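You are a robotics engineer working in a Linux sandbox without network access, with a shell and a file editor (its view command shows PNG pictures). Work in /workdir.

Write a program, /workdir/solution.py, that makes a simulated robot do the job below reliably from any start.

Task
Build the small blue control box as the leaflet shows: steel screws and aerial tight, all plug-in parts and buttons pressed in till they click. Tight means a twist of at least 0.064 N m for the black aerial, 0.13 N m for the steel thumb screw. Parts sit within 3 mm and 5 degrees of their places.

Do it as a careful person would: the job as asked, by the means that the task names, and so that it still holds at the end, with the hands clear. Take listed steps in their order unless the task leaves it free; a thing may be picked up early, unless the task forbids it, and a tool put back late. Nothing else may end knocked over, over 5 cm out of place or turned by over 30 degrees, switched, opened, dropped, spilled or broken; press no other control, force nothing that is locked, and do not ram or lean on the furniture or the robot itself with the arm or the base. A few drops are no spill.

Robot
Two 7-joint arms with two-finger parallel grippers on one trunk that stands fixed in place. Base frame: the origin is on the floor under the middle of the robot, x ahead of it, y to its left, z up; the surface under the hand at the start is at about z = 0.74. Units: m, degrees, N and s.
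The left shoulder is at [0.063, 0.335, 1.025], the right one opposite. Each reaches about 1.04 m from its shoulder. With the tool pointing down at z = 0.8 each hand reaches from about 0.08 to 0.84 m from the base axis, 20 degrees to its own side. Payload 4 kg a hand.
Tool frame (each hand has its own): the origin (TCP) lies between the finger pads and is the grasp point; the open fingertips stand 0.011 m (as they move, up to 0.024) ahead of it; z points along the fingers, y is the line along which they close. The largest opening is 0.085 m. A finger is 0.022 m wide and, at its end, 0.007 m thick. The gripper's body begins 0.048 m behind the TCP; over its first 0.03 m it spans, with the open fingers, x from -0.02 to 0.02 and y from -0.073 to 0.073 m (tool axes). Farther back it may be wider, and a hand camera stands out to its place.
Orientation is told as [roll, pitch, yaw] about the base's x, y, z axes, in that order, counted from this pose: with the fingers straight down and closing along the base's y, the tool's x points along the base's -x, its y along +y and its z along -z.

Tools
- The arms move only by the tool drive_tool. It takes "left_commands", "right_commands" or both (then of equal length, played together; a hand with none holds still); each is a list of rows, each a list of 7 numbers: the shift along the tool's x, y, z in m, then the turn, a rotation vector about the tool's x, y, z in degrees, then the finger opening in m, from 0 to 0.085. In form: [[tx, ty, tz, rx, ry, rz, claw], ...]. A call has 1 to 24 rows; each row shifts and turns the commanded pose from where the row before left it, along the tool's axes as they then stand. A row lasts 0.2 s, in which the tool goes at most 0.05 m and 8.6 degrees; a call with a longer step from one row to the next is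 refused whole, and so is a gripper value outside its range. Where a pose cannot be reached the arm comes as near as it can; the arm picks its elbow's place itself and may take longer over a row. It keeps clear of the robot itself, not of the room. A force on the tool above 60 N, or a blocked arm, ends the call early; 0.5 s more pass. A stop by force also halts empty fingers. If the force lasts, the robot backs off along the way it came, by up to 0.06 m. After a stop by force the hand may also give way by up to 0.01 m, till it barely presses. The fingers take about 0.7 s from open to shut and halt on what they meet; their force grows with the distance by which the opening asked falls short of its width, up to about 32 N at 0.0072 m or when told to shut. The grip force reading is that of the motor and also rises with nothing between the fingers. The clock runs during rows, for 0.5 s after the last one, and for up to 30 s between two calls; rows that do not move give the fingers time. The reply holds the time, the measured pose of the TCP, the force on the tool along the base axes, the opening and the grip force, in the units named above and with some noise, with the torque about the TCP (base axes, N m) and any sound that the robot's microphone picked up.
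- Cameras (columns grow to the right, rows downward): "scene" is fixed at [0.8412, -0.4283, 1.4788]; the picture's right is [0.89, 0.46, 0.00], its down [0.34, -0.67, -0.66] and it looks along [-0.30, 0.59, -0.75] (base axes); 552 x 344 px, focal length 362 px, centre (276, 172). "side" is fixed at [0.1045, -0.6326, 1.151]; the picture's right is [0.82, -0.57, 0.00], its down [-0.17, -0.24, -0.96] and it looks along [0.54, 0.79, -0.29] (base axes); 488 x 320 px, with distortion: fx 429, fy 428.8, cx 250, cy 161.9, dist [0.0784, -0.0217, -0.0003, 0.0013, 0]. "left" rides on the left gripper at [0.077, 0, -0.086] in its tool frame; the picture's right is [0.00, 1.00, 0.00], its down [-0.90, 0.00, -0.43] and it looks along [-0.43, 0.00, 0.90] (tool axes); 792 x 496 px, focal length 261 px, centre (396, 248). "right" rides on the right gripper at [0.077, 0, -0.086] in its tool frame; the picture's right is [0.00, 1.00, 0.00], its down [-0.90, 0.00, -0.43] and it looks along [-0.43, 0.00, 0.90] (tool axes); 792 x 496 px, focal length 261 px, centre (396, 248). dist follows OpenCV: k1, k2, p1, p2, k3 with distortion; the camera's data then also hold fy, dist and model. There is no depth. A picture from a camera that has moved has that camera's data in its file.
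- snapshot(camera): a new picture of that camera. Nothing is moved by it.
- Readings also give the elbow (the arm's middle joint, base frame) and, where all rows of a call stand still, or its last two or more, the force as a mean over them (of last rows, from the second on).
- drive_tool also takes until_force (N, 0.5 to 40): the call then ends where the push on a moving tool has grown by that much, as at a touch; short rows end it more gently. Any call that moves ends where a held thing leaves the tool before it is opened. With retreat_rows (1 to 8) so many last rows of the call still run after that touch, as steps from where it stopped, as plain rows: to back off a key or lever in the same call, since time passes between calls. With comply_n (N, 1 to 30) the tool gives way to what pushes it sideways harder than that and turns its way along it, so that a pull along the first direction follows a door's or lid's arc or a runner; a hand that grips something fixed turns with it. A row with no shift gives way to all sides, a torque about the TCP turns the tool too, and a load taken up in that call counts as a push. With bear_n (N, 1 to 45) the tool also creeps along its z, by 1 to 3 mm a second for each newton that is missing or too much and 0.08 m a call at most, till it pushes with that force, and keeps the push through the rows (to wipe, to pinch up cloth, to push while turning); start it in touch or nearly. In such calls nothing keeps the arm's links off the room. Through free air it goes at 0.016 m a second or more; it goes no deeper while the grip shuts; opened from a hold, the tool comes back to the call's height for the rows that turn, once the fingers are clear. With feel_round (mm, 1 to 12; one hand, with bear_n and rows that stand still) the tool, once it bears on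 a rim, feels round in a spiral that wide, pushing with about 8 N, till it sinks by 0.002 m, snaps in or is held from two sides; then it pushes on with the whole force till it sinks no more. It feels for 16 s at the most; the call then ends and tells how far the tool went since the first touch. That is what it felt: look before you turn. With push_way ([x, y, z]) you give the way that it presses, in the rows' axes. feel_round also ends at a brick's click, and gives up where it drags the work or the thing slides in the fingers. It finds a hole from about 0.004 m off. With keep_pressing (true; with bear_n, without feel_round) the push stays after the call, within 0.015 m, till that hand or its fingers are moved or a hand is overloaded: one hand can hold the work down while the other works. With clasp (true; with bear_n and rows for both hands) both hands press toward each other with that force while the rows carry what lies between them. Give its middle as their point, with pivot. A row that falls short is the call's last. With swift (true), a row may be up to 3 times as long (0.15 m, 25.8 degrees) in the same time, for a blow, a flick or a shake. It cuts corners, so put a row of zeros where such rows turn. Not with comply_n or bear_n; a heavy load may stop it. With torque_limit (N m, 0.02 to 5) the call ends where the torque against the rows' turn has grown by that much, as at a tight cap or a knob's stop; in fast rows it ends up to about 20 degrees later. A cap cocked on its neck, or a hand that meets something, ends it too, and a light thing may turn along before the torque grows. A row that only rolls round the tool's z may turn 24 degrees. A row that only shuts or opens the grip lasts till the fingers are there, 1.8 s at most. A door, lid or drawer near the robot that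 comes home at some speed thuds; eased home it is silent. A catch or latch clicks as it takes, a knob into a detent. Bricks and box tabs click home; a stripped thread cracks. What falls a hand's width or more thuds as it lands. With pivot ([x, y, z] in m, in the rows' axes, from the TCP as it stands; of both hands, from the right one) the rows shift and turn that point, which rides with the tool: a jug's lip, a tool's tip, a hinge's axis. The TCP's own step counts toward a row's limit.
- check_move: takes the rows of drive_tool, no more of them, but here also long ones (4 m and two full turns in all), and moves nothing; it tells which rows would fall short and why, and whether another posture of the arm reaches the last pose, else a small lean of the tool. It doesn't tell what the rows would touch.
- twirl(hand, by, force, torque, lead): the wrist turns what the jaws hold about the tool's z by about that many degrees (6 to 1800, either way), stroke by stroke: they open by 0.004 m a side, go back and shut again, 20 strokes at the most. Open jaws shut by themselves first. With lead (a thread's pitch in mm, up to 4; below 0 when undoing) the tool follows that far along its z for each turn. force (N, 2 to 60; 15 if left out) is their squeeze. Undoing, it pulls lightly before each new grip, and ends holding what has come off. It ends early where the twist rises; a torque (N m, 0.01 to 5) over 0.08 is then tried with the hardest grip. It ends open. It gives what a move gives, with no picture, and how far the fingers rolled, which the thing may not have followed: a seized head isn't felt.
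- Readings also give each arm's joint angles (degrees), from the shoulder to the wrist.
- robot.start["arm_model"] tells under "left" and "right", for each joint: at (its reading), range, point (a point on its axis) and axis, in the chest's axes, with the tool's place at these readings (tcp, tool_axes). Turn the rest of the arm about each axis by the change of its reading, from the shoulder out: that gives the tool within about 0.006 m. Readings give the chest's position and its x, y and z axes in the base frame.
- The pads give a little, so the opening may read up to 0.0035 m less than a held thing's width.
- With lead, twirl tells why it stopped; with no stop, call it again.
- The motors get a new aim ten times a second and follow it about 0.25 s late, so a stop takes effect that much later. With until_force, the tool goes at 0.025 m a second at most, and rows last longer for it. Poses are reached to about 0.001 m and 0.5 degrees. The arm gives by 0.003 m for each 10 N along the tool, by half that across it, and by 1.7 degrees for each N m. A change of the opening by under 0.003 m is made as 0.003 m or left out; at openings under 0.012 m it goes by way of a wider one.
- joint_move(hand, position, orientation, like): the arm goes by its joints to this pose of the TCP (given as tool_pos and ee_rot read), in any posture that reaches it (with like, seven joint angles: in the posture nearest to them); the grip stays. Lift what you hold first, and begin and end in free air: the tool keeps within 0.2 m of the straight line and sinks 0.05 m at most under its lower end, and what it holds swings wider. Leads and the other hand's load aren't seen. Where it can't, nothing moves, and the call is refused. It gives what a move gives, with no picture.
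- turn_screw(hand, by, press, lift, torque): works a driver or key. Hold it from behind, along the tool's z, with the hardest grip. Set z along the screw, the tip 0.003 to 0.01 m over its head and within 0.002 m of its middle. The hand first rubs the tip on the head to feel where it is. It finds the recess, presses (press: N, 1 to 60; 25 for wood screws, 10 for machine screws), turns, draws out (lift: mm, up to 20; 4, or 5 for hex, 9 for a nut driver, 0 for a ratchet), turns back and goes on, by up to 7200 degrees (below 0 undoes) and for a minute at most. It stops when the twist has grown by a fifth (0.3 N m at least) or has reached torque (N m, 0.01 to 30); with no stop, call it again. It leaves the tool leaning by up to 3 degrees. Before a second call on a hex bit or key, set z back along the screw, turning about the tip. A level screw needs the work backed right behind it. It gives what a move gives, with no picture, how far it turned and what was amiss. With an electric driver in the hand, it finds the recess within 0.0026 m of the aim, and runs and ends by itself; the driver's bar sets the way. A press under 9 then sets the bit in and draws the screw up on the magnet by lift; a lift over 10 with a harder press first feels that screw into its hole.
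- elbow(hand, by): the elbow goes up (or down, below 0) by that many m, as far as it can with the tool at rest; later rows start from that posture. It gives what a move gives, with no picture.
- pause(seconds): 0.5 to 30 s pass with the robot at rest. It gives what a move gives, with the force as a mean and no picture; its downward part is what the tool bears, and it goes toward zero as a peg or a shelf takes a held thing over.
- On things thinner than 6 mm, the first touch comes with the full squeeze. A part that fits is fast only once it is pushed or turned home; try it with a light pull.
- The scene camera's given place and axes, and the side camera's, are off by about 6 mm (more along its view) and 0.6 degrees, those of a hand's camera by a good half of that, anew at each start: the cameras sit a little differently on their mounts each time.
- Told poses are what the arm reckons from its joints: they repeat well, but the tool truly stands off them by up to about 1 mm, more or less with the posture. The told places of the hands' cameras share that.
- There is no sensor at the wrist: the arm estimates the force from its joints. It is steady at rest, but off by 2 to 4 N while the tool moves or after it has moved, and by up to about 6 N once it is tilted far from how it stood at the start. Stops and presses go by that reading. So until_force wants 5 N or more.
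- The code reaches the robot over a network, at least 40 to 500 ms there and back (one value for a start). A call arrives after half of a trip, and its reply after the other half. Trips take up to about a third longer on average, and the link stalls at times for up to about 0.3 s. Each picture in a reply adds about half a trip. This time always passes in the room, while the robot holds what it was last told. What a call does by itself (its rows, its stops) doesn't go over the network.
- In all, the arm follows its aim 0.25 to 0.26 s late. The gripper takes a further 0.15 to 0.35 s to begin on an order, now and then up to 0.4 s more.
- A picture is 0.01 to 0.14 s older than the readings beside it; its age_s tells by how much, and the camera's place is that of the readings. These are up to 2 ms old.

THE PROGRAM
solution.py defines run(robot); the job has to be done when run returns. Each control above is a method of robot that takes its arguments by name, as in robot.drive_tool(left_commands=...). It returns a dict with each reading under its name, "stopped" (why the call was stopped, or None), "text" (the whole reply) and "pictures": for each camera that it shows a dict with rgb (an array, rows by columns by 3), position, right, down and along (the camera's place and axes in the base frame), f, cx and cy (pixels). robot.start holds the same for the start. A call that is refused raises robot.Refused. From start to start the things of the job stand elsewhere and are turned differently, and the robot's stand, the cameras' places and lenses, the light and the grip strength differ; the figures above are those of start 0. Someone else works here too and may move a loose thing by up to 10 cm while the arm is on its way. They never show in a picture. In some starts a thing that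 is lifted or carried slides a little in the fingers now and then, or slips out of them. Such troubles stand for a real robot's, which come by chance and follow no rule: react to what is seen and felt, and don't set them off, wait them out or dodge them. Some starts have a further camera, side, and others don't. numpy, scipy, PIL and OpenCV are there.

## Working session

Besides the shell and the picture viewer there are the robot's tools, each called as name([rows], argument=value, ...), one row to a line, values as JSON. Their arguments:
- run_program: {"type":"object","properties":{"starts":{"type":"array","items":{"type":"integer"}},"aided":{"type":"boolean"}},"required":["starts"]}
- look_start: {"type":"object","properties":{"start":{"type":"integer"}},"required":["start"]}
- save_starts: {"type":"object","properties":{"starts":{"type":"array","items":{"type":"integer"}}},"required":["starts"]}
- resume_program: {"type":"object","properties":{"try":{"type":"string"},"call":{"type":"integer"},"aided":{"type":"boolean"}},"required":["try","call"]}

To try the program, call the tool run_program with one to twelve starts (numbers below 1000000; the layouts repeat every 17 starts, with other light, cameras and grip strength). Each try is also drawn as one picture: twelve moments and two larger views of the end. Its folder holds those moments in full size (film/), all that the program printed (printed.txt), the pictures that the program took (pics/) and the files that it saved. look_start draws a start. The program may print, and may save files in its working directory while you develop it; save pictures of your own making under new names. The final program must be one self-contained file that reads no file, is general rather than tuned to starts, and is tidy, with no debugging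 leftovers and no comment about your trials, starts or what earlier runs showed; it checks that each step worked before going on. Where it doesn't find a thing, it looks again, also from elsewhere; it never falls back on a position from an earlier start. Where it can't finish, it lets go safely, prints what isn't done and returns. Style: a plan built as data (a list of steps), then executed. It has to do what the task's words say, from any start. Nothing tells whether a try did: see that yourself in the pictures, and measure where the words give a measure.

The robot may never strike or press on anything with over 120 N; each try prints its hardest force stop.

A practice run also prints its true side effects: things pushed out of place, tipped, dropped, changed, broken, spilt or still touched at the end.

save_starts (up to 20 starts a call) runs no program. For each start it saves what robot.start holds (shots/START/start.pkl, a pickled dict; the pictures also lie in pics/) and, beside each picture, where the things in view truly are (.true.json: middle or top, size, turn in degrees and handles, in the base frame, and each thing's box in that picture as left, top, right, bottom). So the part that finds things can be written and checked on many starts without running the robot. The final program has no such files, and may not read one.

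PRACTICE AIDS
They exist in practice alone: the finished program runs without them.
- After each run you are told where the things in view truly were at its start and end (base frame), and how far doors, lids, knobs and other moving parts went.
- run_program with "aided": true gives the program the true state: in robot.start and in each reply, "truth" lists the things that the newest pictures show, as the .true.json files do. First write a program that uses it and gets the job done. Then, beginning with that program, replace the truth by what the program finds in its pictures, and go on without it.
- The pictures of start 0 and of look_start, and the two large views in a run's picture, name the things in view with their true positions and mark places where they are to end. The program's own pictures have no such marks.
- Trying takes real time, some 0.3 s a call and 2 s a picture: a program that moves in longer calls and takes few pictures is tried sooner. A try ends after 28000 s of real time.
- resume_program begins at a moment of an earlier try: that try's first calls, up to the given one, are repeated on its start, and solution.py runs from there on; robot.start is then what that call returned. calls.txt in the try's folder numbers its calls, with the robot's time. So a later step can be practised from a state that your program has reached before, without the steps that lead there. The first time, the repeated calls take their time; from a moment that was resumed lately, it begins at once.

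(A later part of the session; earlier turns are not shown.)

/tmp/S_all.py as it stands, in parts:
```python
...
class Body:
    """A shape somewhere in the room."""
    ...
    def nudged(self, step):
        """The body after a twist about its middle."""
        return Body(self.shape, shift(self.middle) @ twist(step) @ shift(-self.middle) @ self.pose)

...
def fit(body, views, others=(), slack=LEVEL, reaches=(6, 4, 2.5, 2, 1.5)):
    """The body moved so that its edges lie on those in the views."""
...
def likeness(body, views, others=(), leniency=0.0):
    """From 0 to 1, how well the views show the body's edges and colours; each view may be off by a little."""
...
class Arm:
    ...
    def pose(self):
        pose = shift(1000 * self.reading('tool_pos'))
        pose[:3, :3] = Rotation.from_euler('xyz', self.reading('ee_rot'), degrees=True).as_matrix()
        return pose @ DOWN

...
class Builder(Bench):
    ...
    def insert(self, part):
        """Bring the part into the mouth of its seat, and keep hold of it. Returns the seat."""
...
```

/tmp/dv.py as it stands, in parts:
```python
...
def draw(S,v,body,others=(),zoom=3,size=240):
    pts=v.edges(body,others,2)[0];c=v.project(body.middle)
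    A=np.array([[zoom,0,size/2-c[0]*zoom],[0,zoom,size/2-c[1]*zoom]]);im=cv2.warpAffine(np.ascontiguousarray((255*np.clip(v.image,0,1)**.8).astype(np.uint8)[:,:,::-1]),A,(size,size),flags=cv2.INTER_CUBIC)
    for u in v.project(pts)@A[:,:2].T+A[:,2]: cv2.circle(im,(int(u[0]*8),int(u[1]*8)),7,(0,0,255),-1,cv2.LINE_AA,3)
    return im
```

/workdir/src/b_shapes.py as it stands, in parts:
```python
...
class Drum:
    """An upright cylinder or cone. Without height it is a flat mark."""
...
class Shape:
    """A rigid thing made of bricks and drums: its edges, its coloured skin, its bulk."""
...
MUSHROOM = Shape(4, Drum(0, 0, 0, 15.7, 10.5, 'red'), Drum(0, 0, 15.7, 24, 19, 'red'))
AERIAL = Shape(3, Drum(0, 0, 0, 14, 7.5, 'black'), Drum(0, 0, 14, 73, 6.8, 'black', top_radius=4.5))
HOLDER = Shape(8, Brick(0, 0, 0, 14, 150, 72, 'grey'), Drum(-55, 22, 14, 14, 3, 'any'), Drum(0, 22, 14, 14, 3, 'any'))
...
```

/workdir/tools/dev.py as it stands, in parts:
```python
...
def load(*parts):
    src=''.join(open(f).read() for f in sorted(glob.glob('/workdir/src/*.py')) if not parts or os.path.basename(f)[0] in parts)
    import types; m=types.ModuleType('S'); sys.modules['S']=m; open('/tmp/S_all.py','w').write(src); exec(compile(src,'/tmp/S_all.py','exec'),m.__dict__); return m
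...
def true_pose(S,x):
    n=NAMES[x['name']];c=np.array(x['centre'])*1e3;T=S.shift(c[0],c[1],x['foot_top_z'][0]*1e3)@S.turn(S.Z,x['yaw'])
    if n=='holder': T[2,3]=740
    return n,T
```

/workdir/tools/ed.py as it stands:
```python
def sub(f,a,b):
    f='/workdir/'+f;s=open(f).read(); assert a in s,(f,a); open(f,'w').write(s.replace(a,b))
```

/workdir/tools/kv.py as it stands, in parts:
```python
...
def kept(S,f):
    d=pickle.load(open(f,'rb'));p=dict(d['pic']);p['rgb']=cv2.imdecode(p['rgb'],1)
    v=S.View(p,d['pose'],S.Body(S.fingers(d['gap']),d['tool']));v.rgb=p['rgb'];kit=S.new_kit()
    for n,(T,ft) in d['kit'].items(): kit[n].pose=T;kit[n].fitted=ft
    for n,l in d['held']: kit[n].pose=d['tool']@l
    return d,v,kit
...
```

```bash
cd /workdir && cut -c1-250 runs/025_start17/log.txt | sed -n '1,200p' | grep -v "stopped: *$" | cut -c1-210 | awk 'NR>40' | head -150
```

```text
[108 193]   let go, height -0.2
[113 199]   measure board 0.54 err(-1.1 1.1 0.0 -0.5) tilt 0
[113 199]   confirm 0.76 (-0.1 0.6 -0.9) err(-1.2 -0.2 0.0 -0.5) tilt 0
[113 199] STEP battery
[113 199]  take battery left w 50.0 lean 0 at (455 113 754) cost 8.3
[116 205]   measure battery 0.79 err(-0.5 1.2 0.0 -0.5) tilt 0
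[121 214]   gap 50.0
[124 218]   load (0.9 -0.0 -0.1) (-0.0 -0.0 0.2) gap 50.0 0.70 err(-0.2 -0.5 0.1 -0.5) tilt 0
[124 218]   measure box 0.73 err(-1.3 0.7 0.0 -0.7) tilt 0
[128 222]   load (0.7 0.0 -0.1) (0.0 -0.0 -0.1) gap 50.0 0.66 err(-0.7 0.4 0.2 -0.8) tilt 0
[128 222]   measure box 0.70 err(-0.9 0.5 0.0 -0.5) tilt 0
[130 226]     drive_tool {'until_force': 6} z 785.7 gap 50.0 F (-0.5 0.8 0.3) | stopped in row 11: 
[131 228]     drive_tool {'until_force': 6} z 785.8 gap 50.0 F (-0.7 1.3 0.3) | stopped in row 6: 
[131 228]   inserted, height 6.1
[132 229]     drive_tool {'bear_n': 20} z 779.6 gap 50.0 F (-6.4 2.3 16.5) | heard: snap
[132 229]   let go, height -0.1
[137 235]   measure box 0.78 err(-1.2 0.3 0.0 -0.6) tilt 0
[137 235]   confirm 0.92 (0.1 0.1 0.5) err(-0.5 0.4 0.0 -0.6) tilt 0
[137 235] STEP lid
[137 235]  take lid right w 38 lean 0 at (621 -135 756) cost 3.6
[141 245]   measure lid 0.77 err(-0.8 0.3 0.0 -0.1) tilt 0
[146 254]   gap 38.1
[149 258]   load (-0.1 0.5 -1.0) (0.0 0.0 -0.5) gap 38.1 0.73 err(-0.0 0.2 2.8 -0.1) tilt 1
[149 258]   measure box 0.80 err(-0.5 -0.2 0.0 -0.1) tilt 0
[153 263]   load (-0.2 0.2 -1.9) (0.0 0.0 -0.4) gap 38.1 0.74 err(0.1 0.5 2.0 -0.1) tilt 0
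[155 267]     drive_tool {'until_force': 6} z 816.3 gap 38.1 F (0.5 -0.7 0.9) | stopped in row 12: 
[156 269]   inserted, height 1.8
[156 269]   let go, height 1.8
[161 274]   measure lid 0.79 err(-0.9 -0.5 0.0 -0.2) tilt 0
[161 274]   confirm 0.79 (0.3 0.2 0.7) err(-0.9 -0.5 0.0 -0.2) tilt 0
[161 274] STEP first screw
[161 274]  take first screw left w 18 lean 0 at (632 369 752) cost 5.8
[165 287]   measure first screw 0.71 err(-1.3 -0.1 0.0 0.0) tilt 0
[170 296]   gap 17.8
[173 301]   load (-0.1 0.9 -0.0) (-0.0 -0.0 -0.0) gap 17.8 0.52 err(-0.9 0.7 0.5 0.0) tilt 0
[173 301]   measure lid 0.78 err(-0.5 0.4 0.0 -0.5) tilt 0
[177 305]   load (0.0 0.8 -0.0) (-0.0 -0.0 -0.0) gap 17.8 0.57 err(-0.5 0.7 0.5 0.0) tilt 0
[179 310]     drive_tool {'until_force': 6} z 823.9 gap 17.8 F (-0.8 1.3 -0.2) | stopped in row 14: 
[180 312]     drive_tool {'until_force': 6} z 823.9 gap 17.8 F (-0.9 1.3 0.1) | stopped in row 6: 
[180 312]   inserted, height 4.9
[181 373]     twirl {'by': 850, 'torque': 0.045} z 821.4 gap 26.9 F (-0.3 0.4 -2.2) | fingers rolled: 840.0 / strokes: 6
[183 436]     twirl {'by': 850, 'torque': 0.045} z 818.5 gap 28.0 F (0.1 0.8 -2.3) | fingers rolled: 730.0 / strokes: 5
[185 501]     twirl {'by': 850, 'torque': 0.045} z 818.1 gap 28.0 F (0.4 0.7 -0.9) | fingers rolled: 588.0 / strokes: 6 / stopped: the twist at the wrist rose to the torque asked for
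[187 514]     twirl {'by': 50, 'torque': 0.145} z 820.2 gap 28.0 F (0.4 0.8 -2.4) | fingers rolled: 11.0 / strokes: 2 / stopped: the twist at the wrist rose to the torque asked for
[189 521]     twirl {'by': 30, 'torque': 0.19} z 820.4 gap 27.6 F (0.5 1.3 -1.0) | fingers rolled: 30.0 / strokes: 1
[189 521]   let go, height 1.4
[194 526]   measure lid 0.74 err(0.0 0.5 0.0 -0.8) tilt 0
[194 526]   confirm 0.80 (0.2 0.2 -0.1) err(-0.6 0.5 0.0 0.0) tilt 0
[194 526] STEP second screw
[194 526]  take second screw left w 18 lean 0 at (521 331 752) cost 3.0
[197 532]   measure second screw 0.51 err(-0.7 0.5 0.0 0.0) tilt 0
[202 540]   gap 17.8
[205 544]   load (-0.1 0.3 0.2) (0.2 0.1 -0.0) gap 17.8 0.44 err(-0.4 0.9 1.2 0.0) tilt 2
[205 544]   measure lid 0.74 err(-0.7 0.2 0.0 -0.9) tilt 0
[209 548]   load (-0.2 0.5 0.4) (0.7 0.1 0.0) gap 17.8 0.47 err(-0.1 0.4 1.3 0.0) tilt 2
[209 548]   measure lid 0.72 err(-0.5 0.4 0.0 -0.8) tilt 0
[211 552]     drive_tool {'until_force': 6} z 824.0 gap 17.8 F (0.7 0.4 0.4) | stopped in row 12: 
[212 554]     drive_tool {'until_force': 6} z 824.0 gap 17.8 F (0.7 0.3 0.6) | stopped in row 5: 
[212 554]   inserted, height 5.4
[213 616]     twirl {'by': 850, 'torque': 0.045} z 821.8 gap 28.0 F (0.2 0.0 -1.4) | fingers rolled: 850.0 / strokes: 6
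[215 678]     twirl {'by': 850, 'torque': 0.045} z 818.2 gap 28.0 F (0.2 0.6 -0.9) | fingers rolled: 780.0 / strokes: 5
[217 731]     twirl {'by': 850, 'torque': 0.045} z 818.9 gap 28.0 F (-0.3 0.6 -1.6) | fingers rolled: 503.0 / strokes: 5 / stopped: the twist at the wrist rose to the torque asked for
[219 744]     twirl {'by': 50, 'torque': 0.145} z 820.5 gap 28.0 F (-0.1 0.2 -2.3) | fingers rolled: 12.0 / strokes: 2 / stopped: the twist at the wrist rose to the torque asked for
[221 751]     twirl {'by': 30, 'torque': 0.19} z 820.6 gap 27.6 F (0.0 0.8 -1.6) | fingers rolled: 30.0 / strokes: 1
[221 751]   let go, height 2.0
[226 756]   measure lid 0.65 err(-1.3 1.3 0.0 -0.3) tilt 0
[226 756]   confirm 0.75 (0.3 0.0 0.1) err(-1.2 0.8 0.0 0.0) tilt 0
[226 756] STEP tile
[226 756]  take tile left w 26.0 lean 10 at (736 82 748) cost 8.9
[229 764]   measure tile 0.80 err(-1.0 -0.1 0.0 0.1) tilt 0
[234 772]   gap 25.9
[237 776]   load (0.4 -0.0 -0.1) (-0.0 -0.0 0.0) gap 25.9 0.67 err(-0.5 -0.1 -0.1 -0.3) tilt 0
[237 776]   measure lid 0.72 err(-0.1 1.2 0.0 -0.1) tilt 0
[241 780]   load (0.4 -0.0 -0.2) (0.0 0.0 -0.0) gap 25.9 0.67 err(-0.7 0.2 0.1 -0.4) tilt 0
[241 780]   measure lid 0.75 err(-0.1 1.0 0.0 -0.1) tilt 0
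[243 784]   inserted, height 1.3
[244 786]     drive_tool {'bear_n': 18} z 821.0 gap 25.9 F (-5.2 4.4 16.2) | heard: snap
[244 786]   let go, height 0.0
[249 791]   measure lid 0.79 err(-0.5 1.2 0.0 -0.1) tilt 0
[249 791]   confirm 0.85 (-0.1 -0.1 0.6) err(-0.9 0.5 0.0 -0.1) tilt 0
[249 791] STEP green button
[249 791]  take green button right w 22 lean 0 at (515 -65 748) cost 3.9
[253 802]   measure green button 0.64 err(-0.2 -0.0 0.0 0.0) tilt 0
[258 810]   gap 22.0
[261 814]   load (-0.1 -0.3 -0.0) (0.0 0.0 -0.0) gap 22.0 0.66 err(-0.5 -1.2 -0.1 0.0) tilt 1
[261 814]   measure lid 0.78 err(0.2 -0.0 0.0 0.2) tilt 0
[265 818]   load (-0.1 -0.2 -0.1) (0.0 0.0 -0.0) gap 22.0 0.63 err(-0.7 -0.9 -0.7 0.0) tilt 1
[265 818]   measure lid 0.72 err(0.2 -0.1 0.0 0.2) tilt 0
[267 823]   inserted, height 0.6
[268 824]     drive_tool {'bear_n': 16} z 819.2 gap 22.0 F (-7.0 -4.7 15.7) | heard: snap
[268 824]   let go, height -0.7
[273 830]   measure lid 0.79 err(-0.0 -0.6 0.0 0.1) tilt 0
[273 830]   confirm 0.75 (-0.3 -0.0 -0.5) err(0.4 -0.2 0.0 0.0) tilt 0
[273 830] STEP white button
[273 830]  take white button right w 22 lean 0 at (694 -22 748) cost 4.8
[276 835]   measure white button 0.90 err(-0.6 -0.1 0.0 0.0) tilt 0
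[281 843]   gap 21.7
[285 848]   load (-0.2 -0.1 0.0) (-0.0 -0.0 -0.0) gap 21.7 0.51 err(-0.9 -0.4 -0.8 0.0) tilt 0
[285 848]   measure lid 0.79 err(-0.2 -0.4 0.0 0.2) tilt 0
[289 852]   load (-0.2 -0.1 -0.2) (-0.0 -0.4 -0.0) gap 21.7 0.49 err(-1.0 -0.5 -1.1 0.0) tilt 0
[289 852]   measure lid 0.76 err(0.1 -0.3 0.0 0.2) tilt 0
[291 856]     drive_tool {'until_force': 6} z 820.4 gap 21.7 F (0.8 -0.9 0.2) | stopped in row 13: 
[292 858]     drive_tool {'until_force': 6} z 820.4 gap 21.7 F (0.1 -1.1 0.4) | stopped in row 3: 
[292 858]   inserted, height 0.4
[293 860]     drive_tool {'bear_n': 16} z 819.1 gap 21.7 F (-7.6 -6.6 15.7) | heard: snap
[293 860]   let go, height -0.9
[298 865]   measure lid 0.80 err(0.4 -0.1 0.0 0.2) tilt 0
[298 865]   confirm 0.81 (-0.1 -0.1 0.2) err(-0.3 0.3 0.0 0.0) tilt 0
[298 865] STEP black button
[298 865]  take black button left w 22 lean 0 at (459 173 748) cost 3.7
[302 874]   measure black button 0.72 err(-0.9 1.1 0.0 0.0) tilt 0
[307 883]   gap 21.7
[310 887]   load (-0.2 -0.2 -0.0) (0.0 -0.0 -0.0) gap 21.7 0.51 err(-0.6 0.4 -0.1 0.0) tilt 0
[310 887]   measure lid 0.73 err(0.3 0.2 0.0 -0.2) tilt 0
[314 891]   load (0.1 -0.6 -0.1) (0.0 -0.0 -0.0) gap 21.7 0.53 err(-0.8 0.6 -0.0 0.0) tilt 0
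[314 891]   measure lid 0.70 err(0.2 0.3 0.0 -0.3) tilt 0
[316 896]   inserted, height 0.7
[317 898]     drive_tool {'bear_n': 16} z 818.5 gap 21.7 F (-5.1 2.1 15.5) | heard: snap
[317 898]   let go, height -1.4
[322 903]   measure lid 0.73 err(-0.0 0.2 0.0 -0.2) tilt 0
[322 903]   confirm 0.74 (-0.3 -0.0 -1.1) err(-0.2 0.8 0.0 0.0) tilt 0
[322 903] STEP mushroom
[322 903]  take mushroom left w 38 lean 0 at (494 16 752) cost 2.8
[325 907]   measure mushroom 0.58 err(-0.6 0.7 0.0 0.0) tilt 0
[330 916]   gap 37.4
[333 920]   load (-0.1 0.0 -1.6) (-0.1 -1.1 -0.0) gap 37.4 0.56 err(-0.6 0.3 -1.8 0.0) tilt 1
[333 920]   measure lid 0.74 err(-0.1 0.5 0.0 -0.0) tilt 0
[337 924]   load (-0.3 -0.0 -1.7) (-0.1 -1.1 -0.0) gap 37.4 0.58 err(-1.7 0.7 -1.4 0.0) tilt 1
[337 924]   measure lid 0.72 err(-0.3 0.5 0.0 -0.1) tilt 0
[339 928]   inserted, height -0.5
[340 930]     drive_tool {'bear_n': 16} z 838.4 gap 37.4 F (-5.8 3.0 14.7) | heard: snap
[340 930]   let go, height -1.8
[345 936]   measure lid 0.76 err(-0.0 0.6 0.0 -0.0) tilt 0
[345 936]   confirm 0.74 (-0.3 -0.1 -1.5) err(-0.1 0.9 0.0 0.0) tilt 0
[345 936] STEP aerial
[345 936]  take aerial left w 15 lean 0 at (729 199 790) cost 3.9
[348 940]   measure aerial 0.62 err(3.9 -0.7 0.0 0.0) tilt 0
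[353 949]   gap 14.7
[356 952]   load (-0.9 0.2 -0.0) (-0.0 -0.0 0.0) gap 14.7 0.53 err(2.9 -1.6 -0.1 0.0) tilt 0
[356 952]   measure lid 0.73 err(-0.5 0.6 0.0 -0.2) tilt 0
[360 956]   load (-1.4 0.4 -0.1) (-0.0 -0.0 0.0) gap 14.7 0.57 err(2.8 -1.4 -0.7 0.0) tilt 0
[360 956]   measure lid 0.71 err(-0.3 0.5 0.0 -0.2) tilt 0
[362 960]     drive_tool {'until_force': 6} z 831.0 gap 14.7 F (-0.5 0.9 1.5) | stopped in row 9: 
[363 962]     drive_tool {'until_force': 6} z 830.8 gap 14.7 F (0.7 0.0 -0.8) | stopped in row 6: 
[364 979]     drive_tool {'bear_n': 9, 'feel_round': 3} z 824.2 gap 14.0 F (-1.4 2.8 5.9) | the left tool went since the first touch: [-0.0015, 0.0005, -0.0056]
[364 979]   inserted, height 1.1
[365 1042]     twirl {'by': 850, 'torque': 0.045} z 820.8 gap 22.4 F (1.2 1.7 -0.9) | fingers rolled: 850.0 / strokes: 6
[367 1069]     twirl {'by': 850, 'torque': 0.045} z 823.7 gap 21.7 F (0.8 0.4 -1.4) | fingers rolled: 182.0 / strokes: 3 / stopped: the twist at the wrist rose to the torque asked for
[369 1082]     twirl {'by': 50, 'torque': 0.085} z 825.3 gap 23.1 F (0.7 1.2 -1.0) | fingers rolled: 18.0 / strokes: 2 / stopped: the twist at the wrist rose to the torque asked for
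[371 1095]     twirl {'by': 30, 'torque': 0.11} z 824.1 gap 22.4 F (-1.1 1.0 -1.4) | fingers rolled: 2.0 / strokes: 2 / stopped: the twist at the wrist rose to the torque asked for
```

View /workdir/runs/025_start17/film.png

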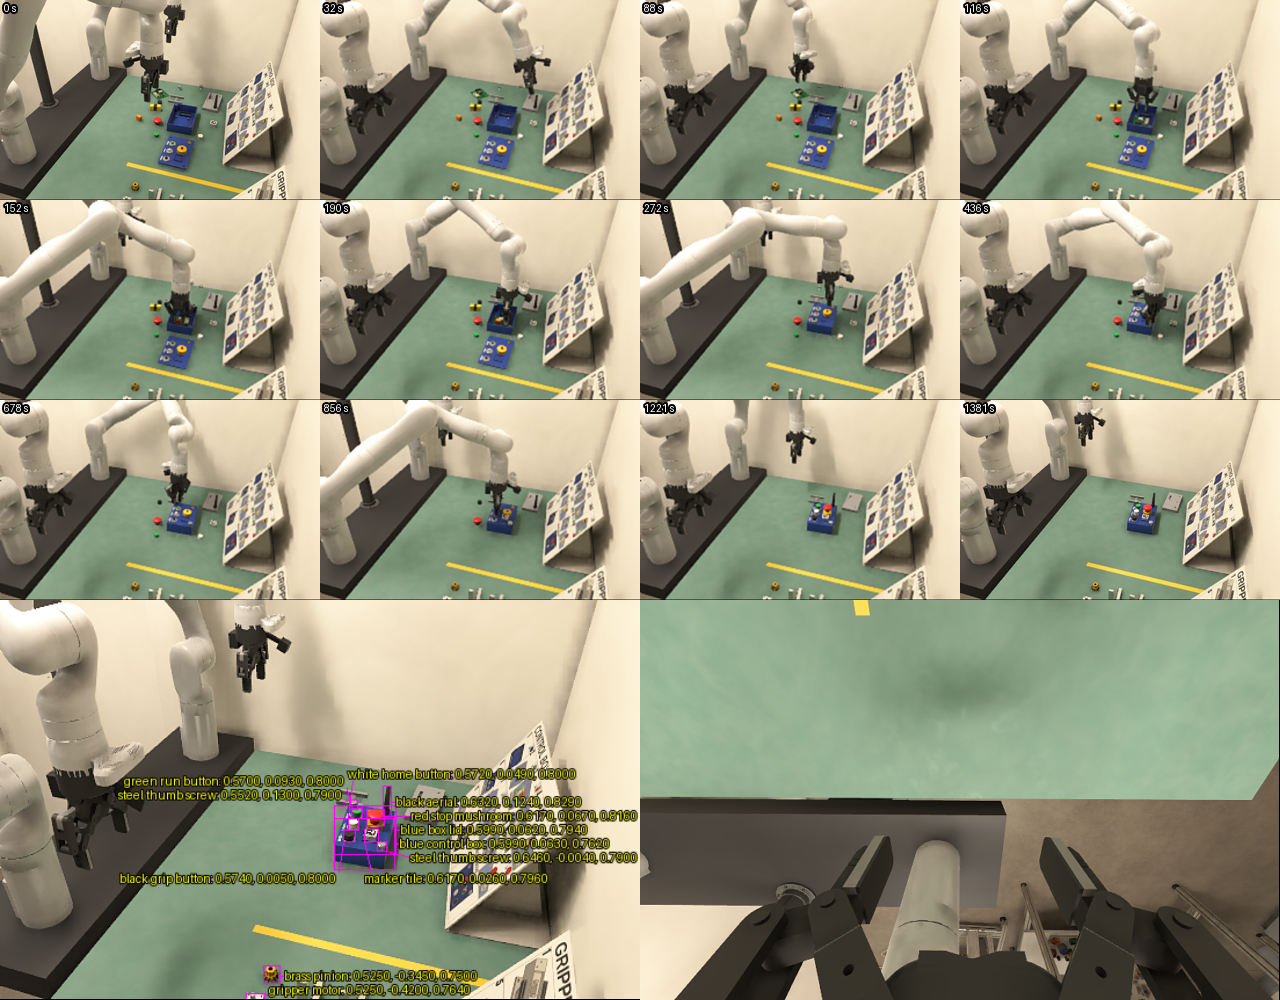

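```bash
cd /workdir && for s in 17 19 26 31; do echo "== $s"; sed -n '/STEP aerial/,$p' runs/025_start$s/log.txt | cut -c1-200 | head -22; tail -1 runs/025_start$s/log.txt; done
```

```text
== 17
[345 936] STEP aerial
[345 936]  take aerial left w 15 lean 0 at (729 199 790) cost 3.9
[348 940]   measure aerial 0.62 err(3.9 -0.7 0.0 0.0) tilt 0
[353 949]   gap 14.7
[356 952]   load (-0.9 0.2 -0.0) (-0.0 -0.0 0.0) gap 14.7 0.53 err(2.9 -1.6 -0.1 0.0) tilt 0
[356 952]   measure lid 0.73 err(-0.5 0.6 0.0 -0.2) tilt 0
[360 956]   load (-1.4 0.4 -0.1) (-0.0 -0.0 0.0) gap 14.7 0.57 err(2.8 -1.4 -0.7 0.0) tilt 0
[360 956]   measure lid 0.71 err(-0.3 0.5 0.0 -0.2) tilt 0
[362 960]     drive_tool {'until_force': 6} z 831.0 gap 14.7 F (-0.5 0.9 1.5) | stopped in row 9: 
[363 962]     drive_tool {'until_force': 6} z 830.8 gap 14.7 F (0.7 0.0 -0.8) | stopped in row 6: 
[364 979]     drive_tool {'bear_n': 9, 'feel_round': 3} z 824.2 gap 14.0 F (-1.4 2.8 5.9) | the left tool went since the first touch: [-0.0015, 0.0005, -0.0056]
[364 979]   inserted, height 1.1
[365 1042]     twirl {'by': 850, 'torque': 0.045} z 820.8 gap 22.4 F (1.2 1.7 -0.9) | fingers rolled: 850.0 / strokes: 6
[367 1069]     twirl {'by': 850, 'torque': 0.045} z 823.7 gap 21.7 F (0.8 0.4 -1.4) | fingers rolled: 182.0 / strokes: 3 / stopped: the twist at the wrist rose to the torque asked for
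[369 1082]     twirl {'by': 50, 'torque': 0.085} z 825.3 gap 23.1 F (0.7 1.2 -1.0) | fingers rolled: 18.0 / strokes: 2 / stopped: the twist at the wrist rose to the torque asked for
[371 1095]     twirl {'by': 30, 'torque': 0.11} z 824.1 gap 22.4 F (-1.1 1.0 -1.4) | fingers rolled: 2.0 / strokes: 2 / stopped: the twist at the wrist rose to the torque asked for
[371 1095]   let go, height 1.0
[376 1101]   measure lid 0.78 err(-0.5 1.6 0.0 -0.7) tilt 0
[376 1101] TROUBLE in confirm the aerial does not sit in its place score 0.71
[416 1152] stock: missing ['aerial']
[416 1152] TROUBLE in insert the aerial is not to be seen score 0.13
[456 1206] stock: missing ['aerial']
[580 1381] END real 1174 cpu 84
== 19
[344 1058] STEP aerial
[344 1058]  take aerial left w 15 lean 0 at (759 289 790) cost 4.1
[347 1063]   measure aerial 0.75 err(-0.7 -0.4 0.0 0.0) tilt 0
[352 1076]   gap 14.7
[355 1079]   load (-0.2 -0.2 0.0) (0.0 -0.0 0.0) gap 14.7 0.70 err(-0.4 -1.0 0.7 0.0) tilt 1
[355 1079]   measure lid 0.75 err(-1.1 -1.4 0.0 0.2) tilt 0
[359 1084]   load (-0.2 -0.2 0.1) (0.0 -0.0 0.0) gap 14.7 0.68 err(-0.6 -0.7 0.8 0.0) tilt 1
[359 1084]   measure lid 0.70 err(-1.1 -1.2 0.0 0.1) tilt 0
[361 1090]     drive_tool {'until_force': 6} z 826.3 gap 14.4 F (-0.4 -2.5 1.5) | stopped in row 12: 
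[362 1092]     drive_tool {'until_force': 6} z 826.3 gap 14.4 F (-0.9 -2.6 1.7) | stopped in row 5: 
[362 1092]   inserted, height 3.3
[363 1153]     twirl {'by': 850, 'torque': 0.045} z 825.1 gap 22.1 F (-0.4 -1.7 0.6) | fingers rolled: 850.0 / strokes: 6
[365 1180]     twirl {'by': 850, 'torque': 0.045} z 824.8 gap 22.4 F (0.1 -1.3 -0.9) | fingers rolled: 191.0 / strokes: 3 / stopped: the twist at the wrist rose to the torque asked for
[367 1194]     twirl {'by': 50, 'torque': 0.085} z 825.1 gap 23.2 F (-1.0 -0.5 -0.4) | fingers rolled: 2.0 / strokes: 2 / stopped: the twist at the wrist rose to the torque asked for
[369 1207]     twirl {'by': 30, 'torque': 0.11} z 825.2 gap 22.1 F (-1.2 -1.1 -0.6) | fingers rolled: 2.0 / strokes: 2 / stopped: the twist at the wrist rose to the torque asked for
[369 1207]   let go, height 2.2
[374 1214]   measure lid 0.75 err(-0.6 -0.8 0.0 0.2) tilt 0
[374 1214]   confirm 0.70 (-0.2 0.1 -1.1) err(-0.7 -0.7 0.0 0.0) tilt 0
[378 1224] END real 983 cpu 60
[378 1224] END real 983 cpu 60
== 26
[439 1087] STEP aerial
[439 1087]  take aerial left w 15 lean 0 at (738 163 790) cost 4.0
[443 1099]   measure aerial 0.75 err(-1.2 0.2 0.0 0.0) tilt 0
[448 1109]   gap 14.0
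[451 1112]   load (1.5 -0.5 -0.0) (-0.0 -0.0 0.0) gap 14.0 0.73 err(-0.1 0.2 2.4 0.0) tilt 0
[451 1112]   measure lid 0.80 err(-0.9 0.5 0.0 0.4) tilt 0
[455 1116]   load (1.6 -0.5 -0.0) (0.0 0.0 -0.0) gap 14.0 0.75 err(0.5 -0.0 2.8 0.0) tilt 0
[457 1121]     drive_tool {'until_force': 6} z 828.3 gap 14.0 F (-0.1 -1.9 2.2) | stopped in row 12: 
[458 1123]     drive_tool {'until_force': 6} z 828.3 gap 14.0 F (-0.1 -2.4 1.8) | stopped in row 6: 
[459 1140]     drive_tool {'bear_n': 9, 'feel_round': 3} z 827.4 gap 14.0 F (-4.2 3.0 8.4) | the left tool went since the first touch: [-0.0031, -0.0044, -0.001]
[459 1140]   inserted, height 4.3
[460 1202]     twirl {'by': 850, 'torque': 0.045} z 826.3 gap 22.0 F (-1.2 -1.2 -0.2) | fingers rolled: 850.0 / strokes: 6
[462 1230]     twirl {'by': 850, 'torque': 0.045} z 824.7 gap 21.7 F (-1.4 -1.8 -0.9) | fingers rolled: 192.0 / strokes: 3 / stopped: the twist at the wrist rose to the torque asked for
[464 1242]     twirl {'by': 50, 'torque': 0.085} z 824.6 gap 22.7 F (-1.3 -1.5 0.3) | fingers rolled: 2.0 / strokes: 2 / stopped: the twist at the wrist rose to the torque asked for
[466 1255]     twirl {'by': 30, 'torque': 0.11} z 824.8 gap 22.0 F (-0.2 -0.3 0.4) | fingers rolled: 2.0 / strokes: 2 / stopped: the twist at the wrist rose to the torque asked for
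[466 1255]   let go, height 1.7
[471 1261]   measure lid 0.74 err(-0.8 0.2 0.0 0.5) tilt 0
[471 1261]   confirm 0.73 (-0.0 -0.2 0.1) err(-0.7 -0.1 0.0 0.0) tilt 0
[475 1272] END real 1018 cpu 69
[475 1272] END real 1018 cpu 69
== 31
[352 986] STEP aerial
[352 986]  take aerial left w 15 lean 0 at (707 319 790) cost 3.9
[355 990]   measure aerial 0.60 err(5.1 -0.9 0.0 0.0) tilt 0
[360 1001]   gap 14.3
[363 1004]   load (0.4 0.0 -4.2) (-0.2 -0.4 -0.0) gap 14.3 0.58 err(4.5 -1.2 -4.5 0.0) tilt 0
[363 1004]   measure lid 0.75 err(-0.4 0.0 0.0 0.1) tilt 0
[367 1009]   load (1.2 0.0 -4.2) (-0.2 -0.4 -0.0) gap 14.3 0.60 err(5.5 -1.1 -5.2 0.0) tilt 0
[369 1014]     drive_tool {'until_force': 6} z 830.8 gap 14.3 F (1.4 -1.2 1.0) | stopped in row 13: 
[370 1016]     drive_tool {'until_force': 6} z 830.7 gap 14.3 F (1.6 -1.6 0.9) | stopped in row 6: 
[370 1016]   inserted, height 3.4
[371 1038]     twirl {'by': 850, 'torque': 0.045} z 827.5 gap 0.0 F (1.0 -1.0 1.4) | fingers rolled: 180.0 / strokes: 2 / stopped: the grip shut on nothing
[373 1042]     twirl {'by': 850, 'torque': 0.045} z 825.2 gap 0.0 F (1.4 -0.5 1.0) | fingers rolled: 0.0 / strokes: 0 / stopped: the jaws are shut, and hold nothing
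[375 1045]     twirl {'by': 850, 'torque': 0.045} z 824.1 gap 0.0 F (1.1 -0.9 0.5) | fingers rolled: 0.0 / strokes: 0 / stopped: the jaws are shut, and hold nothing
[377 1048]     twirl {'by': 850, 'torque': 0.045} z 824.8 gap 0.0 F (2.1 -0.2 0.6) | fingers rolled: 0.0 / strokes: 0 / stopped: the jaws are shut, and hold nothing
[379 1051]     twirl {'by': 850, 'torque': 0.045} z 824.8 gap 0.0 F (2.0 -0.2 0.5) | fingers rolled: 0.0 / strokes: 0 / stopped: the jaws are shut, and hold nothing
[381 1054]     twirl {'by': 850, 'torque': 0.045} z 824.8 gap 0.0 F (1.6 -0.1 0.6) | fingers rolled: 0.0 / strokes: 0 / stopped: the jaws are shut, and hold nothing
[381 1054]   let go, height -2.5
[424 1110] stock: missing ['aerial']
[424 1110] TROUBLE in insert the aerial is not to be seen score 0.19
[464 1169] stock: missing ['aerial']
[464 1169] TROUBLE in insert the aerial is not to be seen score 0.13
[504 1228] stock: missing ['aerial']
[588 1354] END real 1026 cpu 88
```

```bash
cd /workdir && sed -n '/STEP relay/,/STEP first/p' runs/025_start26/log.txt | cut -c1-180 | grep -v "measure b.*tilt 0"; ls runs/025_start17/*aerial* runs/025_start31/*aerial* runs/025_start17/v37*
```

```text
[64 120] STEP relay
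[64 120]  take relay left w 22.0 lean 0 at (463 182 753) cost 3.6
[68 132] TROUBLE in measure the relay is not where it was score 0.00
[68 132] TROUBLE in take the relay is not where it was score 0.00
[68 132] TROUBLE in insert the relay is not where it was score 0.00
[108 178] stock: missing []
[108 178]  take relay left w 22.0 lean 0 at (513 170 753) cost 8.1
[112 197]   measure relay 0.87 err(-0.9 1.2 0.0 0.0) tilt 0
[117 206]   gap 22.0
[120 210]   load (-0.2 0.0 -0.0) (0.0 -0.0 0.1) gap 22.0 0.63 err(-1.6 0.3 0.3 0.1) tilt 0
[124 214]   load (-0.0 0.0 -0.0) (0.0 -0.0 0.4) gap 22.0 0.66 err(-1.4 0.6 0.2 0.9) tilt 0
[126 219]     drive_tool {'until_force': 6} z 795.4 gap 22.0 F (-1.8 -1.8 1.7) | stopped in row 11: 
[127 220]     drive_tool {'until_force': 6} z 795.4 gap 22.0 F (-1.8 -1.8 1.9) | stopped in row 4: 
[127 220]   inserted, height 1.5
[128 222]     drive_tool {'bear_n': 22} z 793.9 gap 22.0 F (-7.5 1.6 20.9) | heard: snap
[128 222]   let go, height 0.0
[133 228]   confirm 0.88 (-0.0 0.1 0.5) err(-0.4 0.8 0.0 0.4) tilt 0
[133 228] STEP card
[133 228]  take card left w 32 lean 0 at (691 243 760) cost 5.2
[136 232]   measure card 0.69 err(-0.7 0.6 0.0 0.2) tilt 0
[141 241]   gap 31.8
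[144 246]   load (0.0 0.4 -0.1) (-0.0 0.0 -0.2) gap 31.8 0.69 err(-0.4 0.8 0.6 0.2) tilt 0
[148 250]   load (0.0 0.6 -0.1) (0.0 0.0 -0.7) gap 31.8 0.60 err(-0.2 1.3 -0.0 -0.3) tilt 0
[150 255]     drive_tool {'until_force': 6} z 798.0 gap 31.8 F (-2.1 -0.6 0.1) | stopped in row 11: 
[151 257]     drive_tool {'until_force': 6} z 797.7 gap 31.8 F (-2.4 -0.3 -0.6) | stopped in row 6: 
[151 257]   inserted, height 4.5
[152 258]     drive_tool {'bear_n': 16} z 793.1 gap 31.8 F (-9.2 2.1 16.5) | heard: snap
[152 258]   let go, height -0.1
[157 264]   confirm 0.80 (0.9 0.0 0.6) err(-1.8 1.3 0.0 -0.7) tilt 0
[157 264] STEP battery
[157 264]  take battery left w 50.0 lean 0 at (606 341 754) cost 7.6
[165 279]   gap 50.0
[168 282]   load (-0.0 0.0 -4.5) (0.0 0.6 0.1) gap 50.0 0.74 err(-0.6 -0.1 0.3 0.1) tilt 1
[172 286]   load (0.2 0.0 -4.4) (0.0 0.6 0.1) gap 50.0 0.62 err(-0.7 0.4 0.4 0.1) tilt 0
[174 291]     drive_tool {'until_force': 6} z 790.1 gap 50.0 F (-4.0 -0.9 2.0) | stopped in row 11: 
[175 293]     drive_tool {'until_force': 6} z 790.0 gap 50.0 F (-3.0 -1.5 2.1) | stopped in row 7: 
[175 293]   inserted, height 5.9
[176 295]     drive_tool {'bear_n': 20} z 784.0 gap 50.0 F (-5.2 -1.2 14.4) | heard: snap
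[176 295]   let go, height -0.1
[181 300]   confirm 0.78 (0.4 -0.1 0.1) err(-0.8 0.4 0.0 0.3) tilt 0
[181 300] STEP lid
[181 300]  take lid right w 38 lean 0 at (675 -162 756) cost 4.8
[185 310]   measure lid 0.77 err(-0.6 -1.0 0.0 -0.1) tilt 0
[190 319]     drive_tool {} z 834.5 gap 26.2 F (1.1 1.5 0.5) | stopped in row 4: the held thing left the tool
[190 319] TROUBLE in take the lid slipped out of the fingers score 0.77
[190 319] TROUBLE in insert the lid slipped out of the fingers score 0.77
[231 372] stock: missing []
[231 372]  take lid right w 38 lean 0 at (687 -159 756) cost 4.9
[234 389]   measure lid 0.77 err(-1.0 -1.0 0.0 0.2) tilt 0
[239 399]   gap 37.4
[242 406]   load (-0.4 0.6 -0.9) (0.0 -0.0 -0.5) gap 37.4 0.67 err(0.8 -0.6 3.6 0.1) tilt 0
[246 412]   load (-0.3 0.3 -1.9) (0.0 -0.0 -0.4) gap 37.4 0.74 err(1.0 -0.5 2.8 0.2) tilt 0
[248 416]     drive_tool {'until_force': 6} z 816.9 gap 37.4 F (0.5 1.8 0.7) | stopped in row 11: 
[249 418]     drive_tool {'until_force': 6} z 816.9 gap 37.4 F (0.9 1.3 0.7) | stopped in row 5: 
[249 418]   inserted, height 2.5
[249 418]   let go, height 2.5
[254 423]   measure lid 0.76 err(0.1 0.7 0.0 0.4) tilt 0
[254 423]   confirm 0.76 (0.3 -0.5 1.5) err(0.1 0.7 0.0 0.4) tilt 0
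[254 423] STEP first screw
runs/025_start17/v348_aerial.pkl
runs/025_start17/v376_lid.pkl
runs/025_start31/v355_aerial.pkl
```

```bash
cd /workdir && ls runs/025_start19/*aerial* runs/025_start26/*aerial*; python3 tools/kv.py a 2 500 025_start17/v348:aerial 025_start31/v355:aerial 025_start19/v347:aerial 025_start17/v376:aerial 025_start26/v443:aerial 025_start19/v374:aerial
```

```text
runs/025_start19/v347_aerial.pkl
runs/025_start26/v443_aerial.pkl
025_start17/v348:aerial 0.57 edges 0.69 colours 0.89 [ 3.91 -1.16  0.  ]
025_start31/v355:aerial 0.54 edges 0.68 colours 0.85 [ 4.69 -0.12  0.  ]
025_start19/v347:aerial 0.73 edges 0.79 colours 0.99 [-0.29  0.2   0.  ]
025_start17/v376:aerial 0.65 edges 0.78 colours 0.89 [-2.53  2.14  0.  ]
025_start26/v443:aerial 0.73 edges 0.80 colours 0.98 [-0.15 -0.13  0.  ]
025_start19/v374:aerial 0.64 edges 0.79 colours 0.87 [0.   0.23 0.  ]
```

View /workdir/view/a.png

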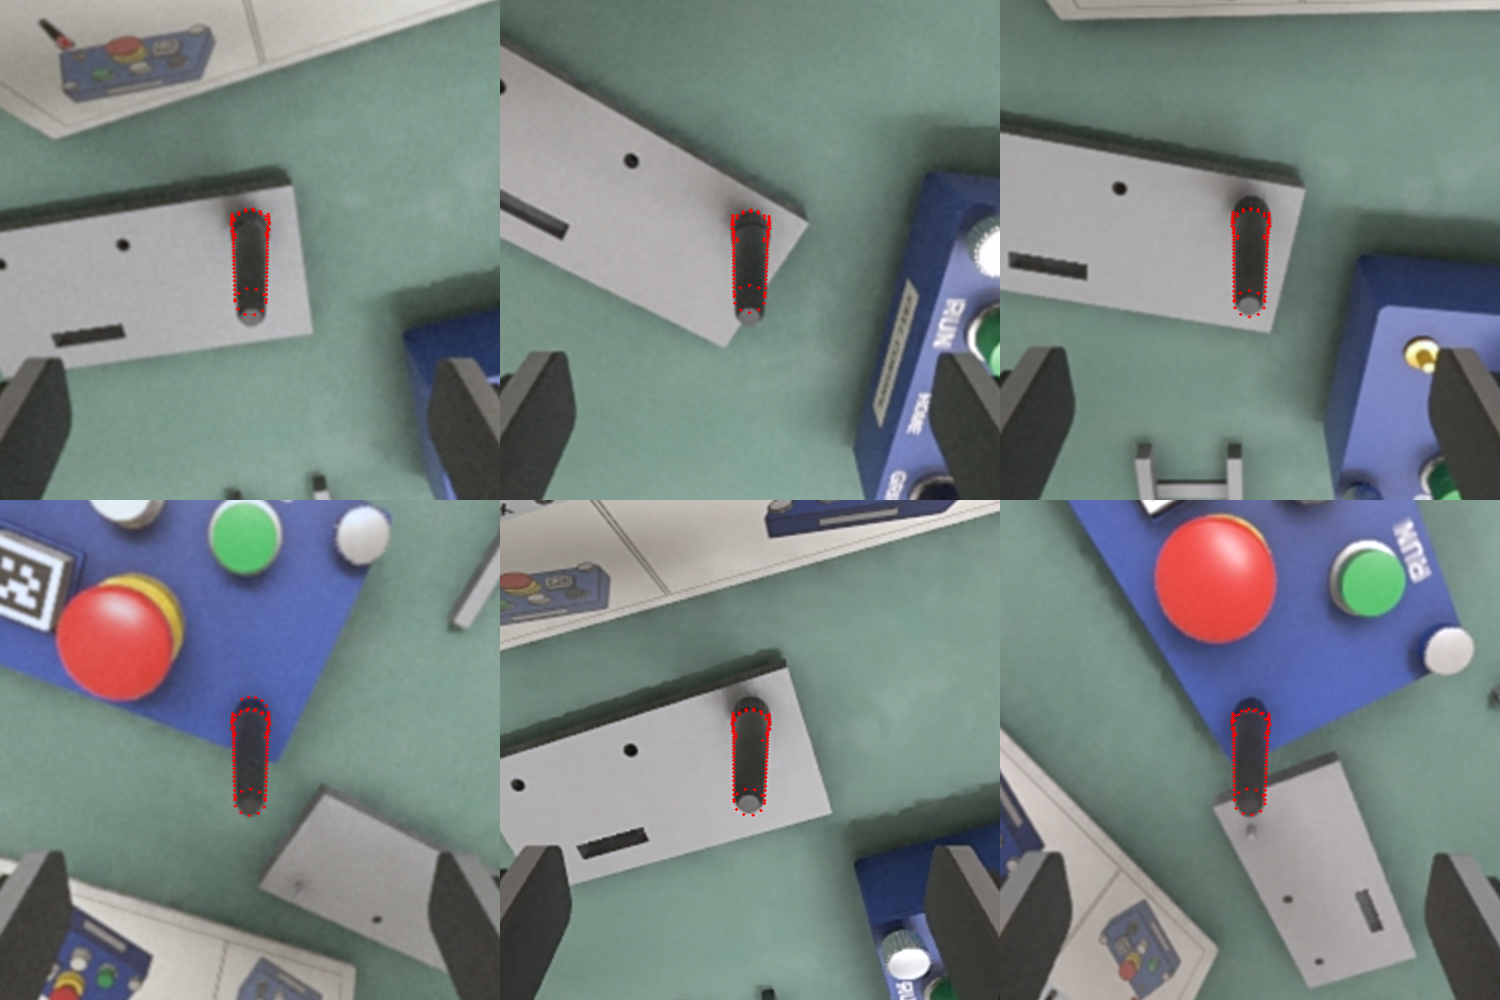

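```bash
cd /workdir && cat > tools/tv.py <<'EOF'
"""overlay at the true pose: tv.py out zoom size run/vNNN:thing"""
import sys; sys.path.insert(0,'/workdir/tools')
from kv import *
S=load();ims=[]
for a in sys.argv[4:]:
    f,n=a.split(':');d,v,kit=kept(S,glob.glob(f'/workdir/runs/{f}*.pkl')[0]);t=[x for k,x in kit.items() if k.startswith(n)][0]
    x=[x for x in d['truth'] if NAMES.get(x['name'])==n][0];b=S.Body(t.shape,true_pose(S,x)[1]);print(x)
    b2=S.fit(b,[v],[],np.array([1,1,0,0,0,1.]));print(b2.middle-b.middle,S.likeness(b2,[v],[]))
    z,sz=float(sys.argv[2]),int(sys.argv[3]);im=draw(S,v,b2,[],z,sz);ims.append(im[:,sz//4:-sz//4])
cv2.imwrite(f'/workdir/view/{sys.argv[1]}.png',np.hstack(ims))
EOF
python3 tools/tv.py a 8 720 025_start17/v348:aerial 025_start31/v355:aerial 025_start19/v347:aerial 025_start26/v443:aerial
```

```text
{'name': 'black aerial', 'centre': [0.729, 0.199, 0.791], 'size': [0.015, 0.015, 0.075], 'yaw': -95.0, 'tilt': 0, 'foot_top_z': [0.754, 0.829]}
[-0.49  0.45  0.  ] 0.7240349300856151
{'name': 'black aerial', 'centre': [0.707, 0.32, 0.791], 'size': [0.015, 0.015, 0.075], 'yaw': -120.0, 'tilt': 0, 'foot_top_z': [0.754, 0.829]}
[ 0.19 -0.81  0.  ] 0.7744981068101292
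{'name': 'black aerial', 'centre': [0.759, 0.29, 0.791], 'size': [0.015, 0.015, 0.075], 'yaw': -101.0, 'tilt': 0, 'foot_top_z': [0.754, 0.829]}
[-0.4  -0.46  0.  ] 0.7670805270915497
{'name': 'black aerial', 'centre': [0.739, 0.163, 0.791], 'size': [0.015, 0.015, 0.075], 'yaw': -87.0, 'tilt': 0, 'foot_top_z': [0.754, 0.829]}
[-0.61  0.01  0.  ] 0.7418549630286901
```

View /workdir/view/a.png

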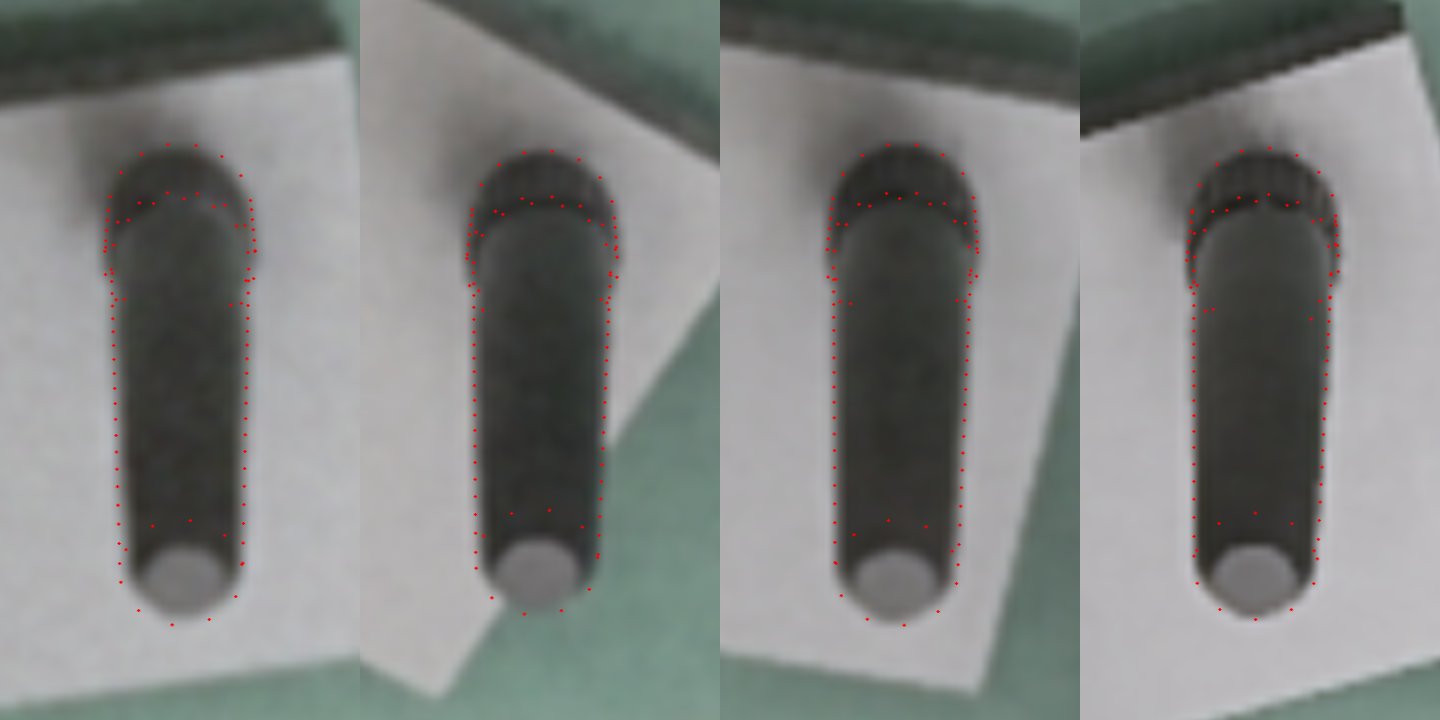

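```bash
cd /workdir && python3 - <<'EOF'
import sys; sys.path.insert(0,'tools')
from ed import sub
sub('src/b_shapes.py',"AERIAL = Shape(3, Drum(0, 0, 0, 14, 7.5, 'black'), Drum(0, 0, 14, 73, 6.8, 'black', top_radius=4.5))",
"AERIAL = Shape(3, Drum(0, 0, 0, 14, 7.5, 'black'), Drum(0, 0, 14, 72, 6.6, 'black', top_radius=4.2),\n               Drum(0, 0, 75, 75, 3, 'any'))")
EOF
cat > tools/t.py <<'EOF'
import sys; sys.path.insert(0,'/workdir/tools')
from kv import *
S=load()
for f in ['025_start17/v348','025_start31/v355','025_start19/v347','025_start26/v443']:
    d,v,kit=kept(S,glob.glob(f'/workdir/runs/{f}*.pkl')[0]);x=[x for x in d['truth'] if NAMES.get(x['name'])=='aerial'][0];b=S.Body(S.AERIAL,true_pose(S,x)[1])
    out=[]
    for dx in(-6,-4,-2,0,2,4,6):
        c=S.fit(b.nudged(np.r_[dx*v.hand.pose[:3,0],0,0,0]),[v],[],S.LEVEL,S.WIDE);out.append('%.1f:%.2f'%((c.middle-b.middle)@v.hand.pose[:3,0],S.likeness(c,[v],[],.5)))
    print(f,out)
EOF
python3 tools/t.py; grep -h "finger_force" runs/025_start17/calls.txt | head -3; head -c 600 runs/025_start17/calls.txt; grep -h "since the first" runs/02*/log.txt | cut -c1-260
```

```text
025_start17/v348 ['-6.1:0.55', '-0.7:0.76', '-0.7:0.76', '-0.7:0.76', '-0.7:0.76', '4.4:0.47', '4.5:0.47']
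025_start31/v355 ['0.0:0.75', '0.0:0.75', '-0.0:0.75', '-0.0:0.75', '0.0:0.75', '5.3:0.43', '5.3:0.43']
025_start19/v347 ['-0.5:0.76', '-0.5:0.76', '-0.5:0.76', '-0.5:0.76', '-0.5:0.76', '4.5:0.50', '4.6:0.51']
025_start26/v443 ['-0.8:0.74', '-0.8:0.74', '-0.8:0.74', '-0.8:0.74', '-0.8:0.74', '4.3:0.45', '4.3:0.45']
1 1.5 s drive_tool
2 2.3 s drive_tool
3 9.7 s joint_move
4 18.3 s joint_move
5 19.4 s pause
6 19.6 s snapshot
7 21.8 s joint_move
8 22.9 s pause
9 23.0 s snapshot
10 24.8 s joint_move
11 25.9 s pause
12 26.0 s snapshot
13 28.1 s joint_move
14 29.2 s pause
15 29.3 s snapshot
16 31.6 s joint_move
17 32.7 s pause
18 32.8 s snapshot
19 35.0 s joint_move
20 36.1 s pause
21 36.2 s snapshot
22 38.0 s joint_move
23 39.1 s pause
24 39.2 s snapshot
25 41.2 s joint_move
26 42.3 s pause
27 42.4 s snapshot
28 44.9 s joint_move
29 47.9 s joint_move
30 49.0 s pause
31 49.2 s snapshot
32 51.1 s joint_move
33 [155 278]     drive_tool {'bear_n': 9, 'feel_round': 3} z 815.8 gap 38.1 F (0.3 -0.2 2.4) | left_mean force: [0.96, 0.77, -1.21] / right_mean force: [0.41, -0.37, 6.63] / right joints allow a turn about the tool's z of: [170.0, -210.0] / the right tool went si
[364 979]     drive_tool {'bear_n': 9, 'feel_round': 3} z 824.2 gap 14.0 F (-1.4 2.8 5.9) | the left tool went since the first touch: [-0.0015, 0.0005, -0.0056]
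[135 275]     drive_tool {'bear_n': 9, 'feel_round': 3} z 784.4 gap 49.9 F (-0.2 0.4 0.5) | the left tool went since the first touch: [-0.0039, 0.0024, -0.0019] / stopped in row 5: it sank and bears again, or is held from two sides
[459 1140]     drive_tool {'bear_n': 9, 'feel_round': 3} z 827.4 gap 14.0 F (-4.2 3.0 8.4) | the left tool went since the first touch: [-0.0031, -0.0044, -0.001]
```

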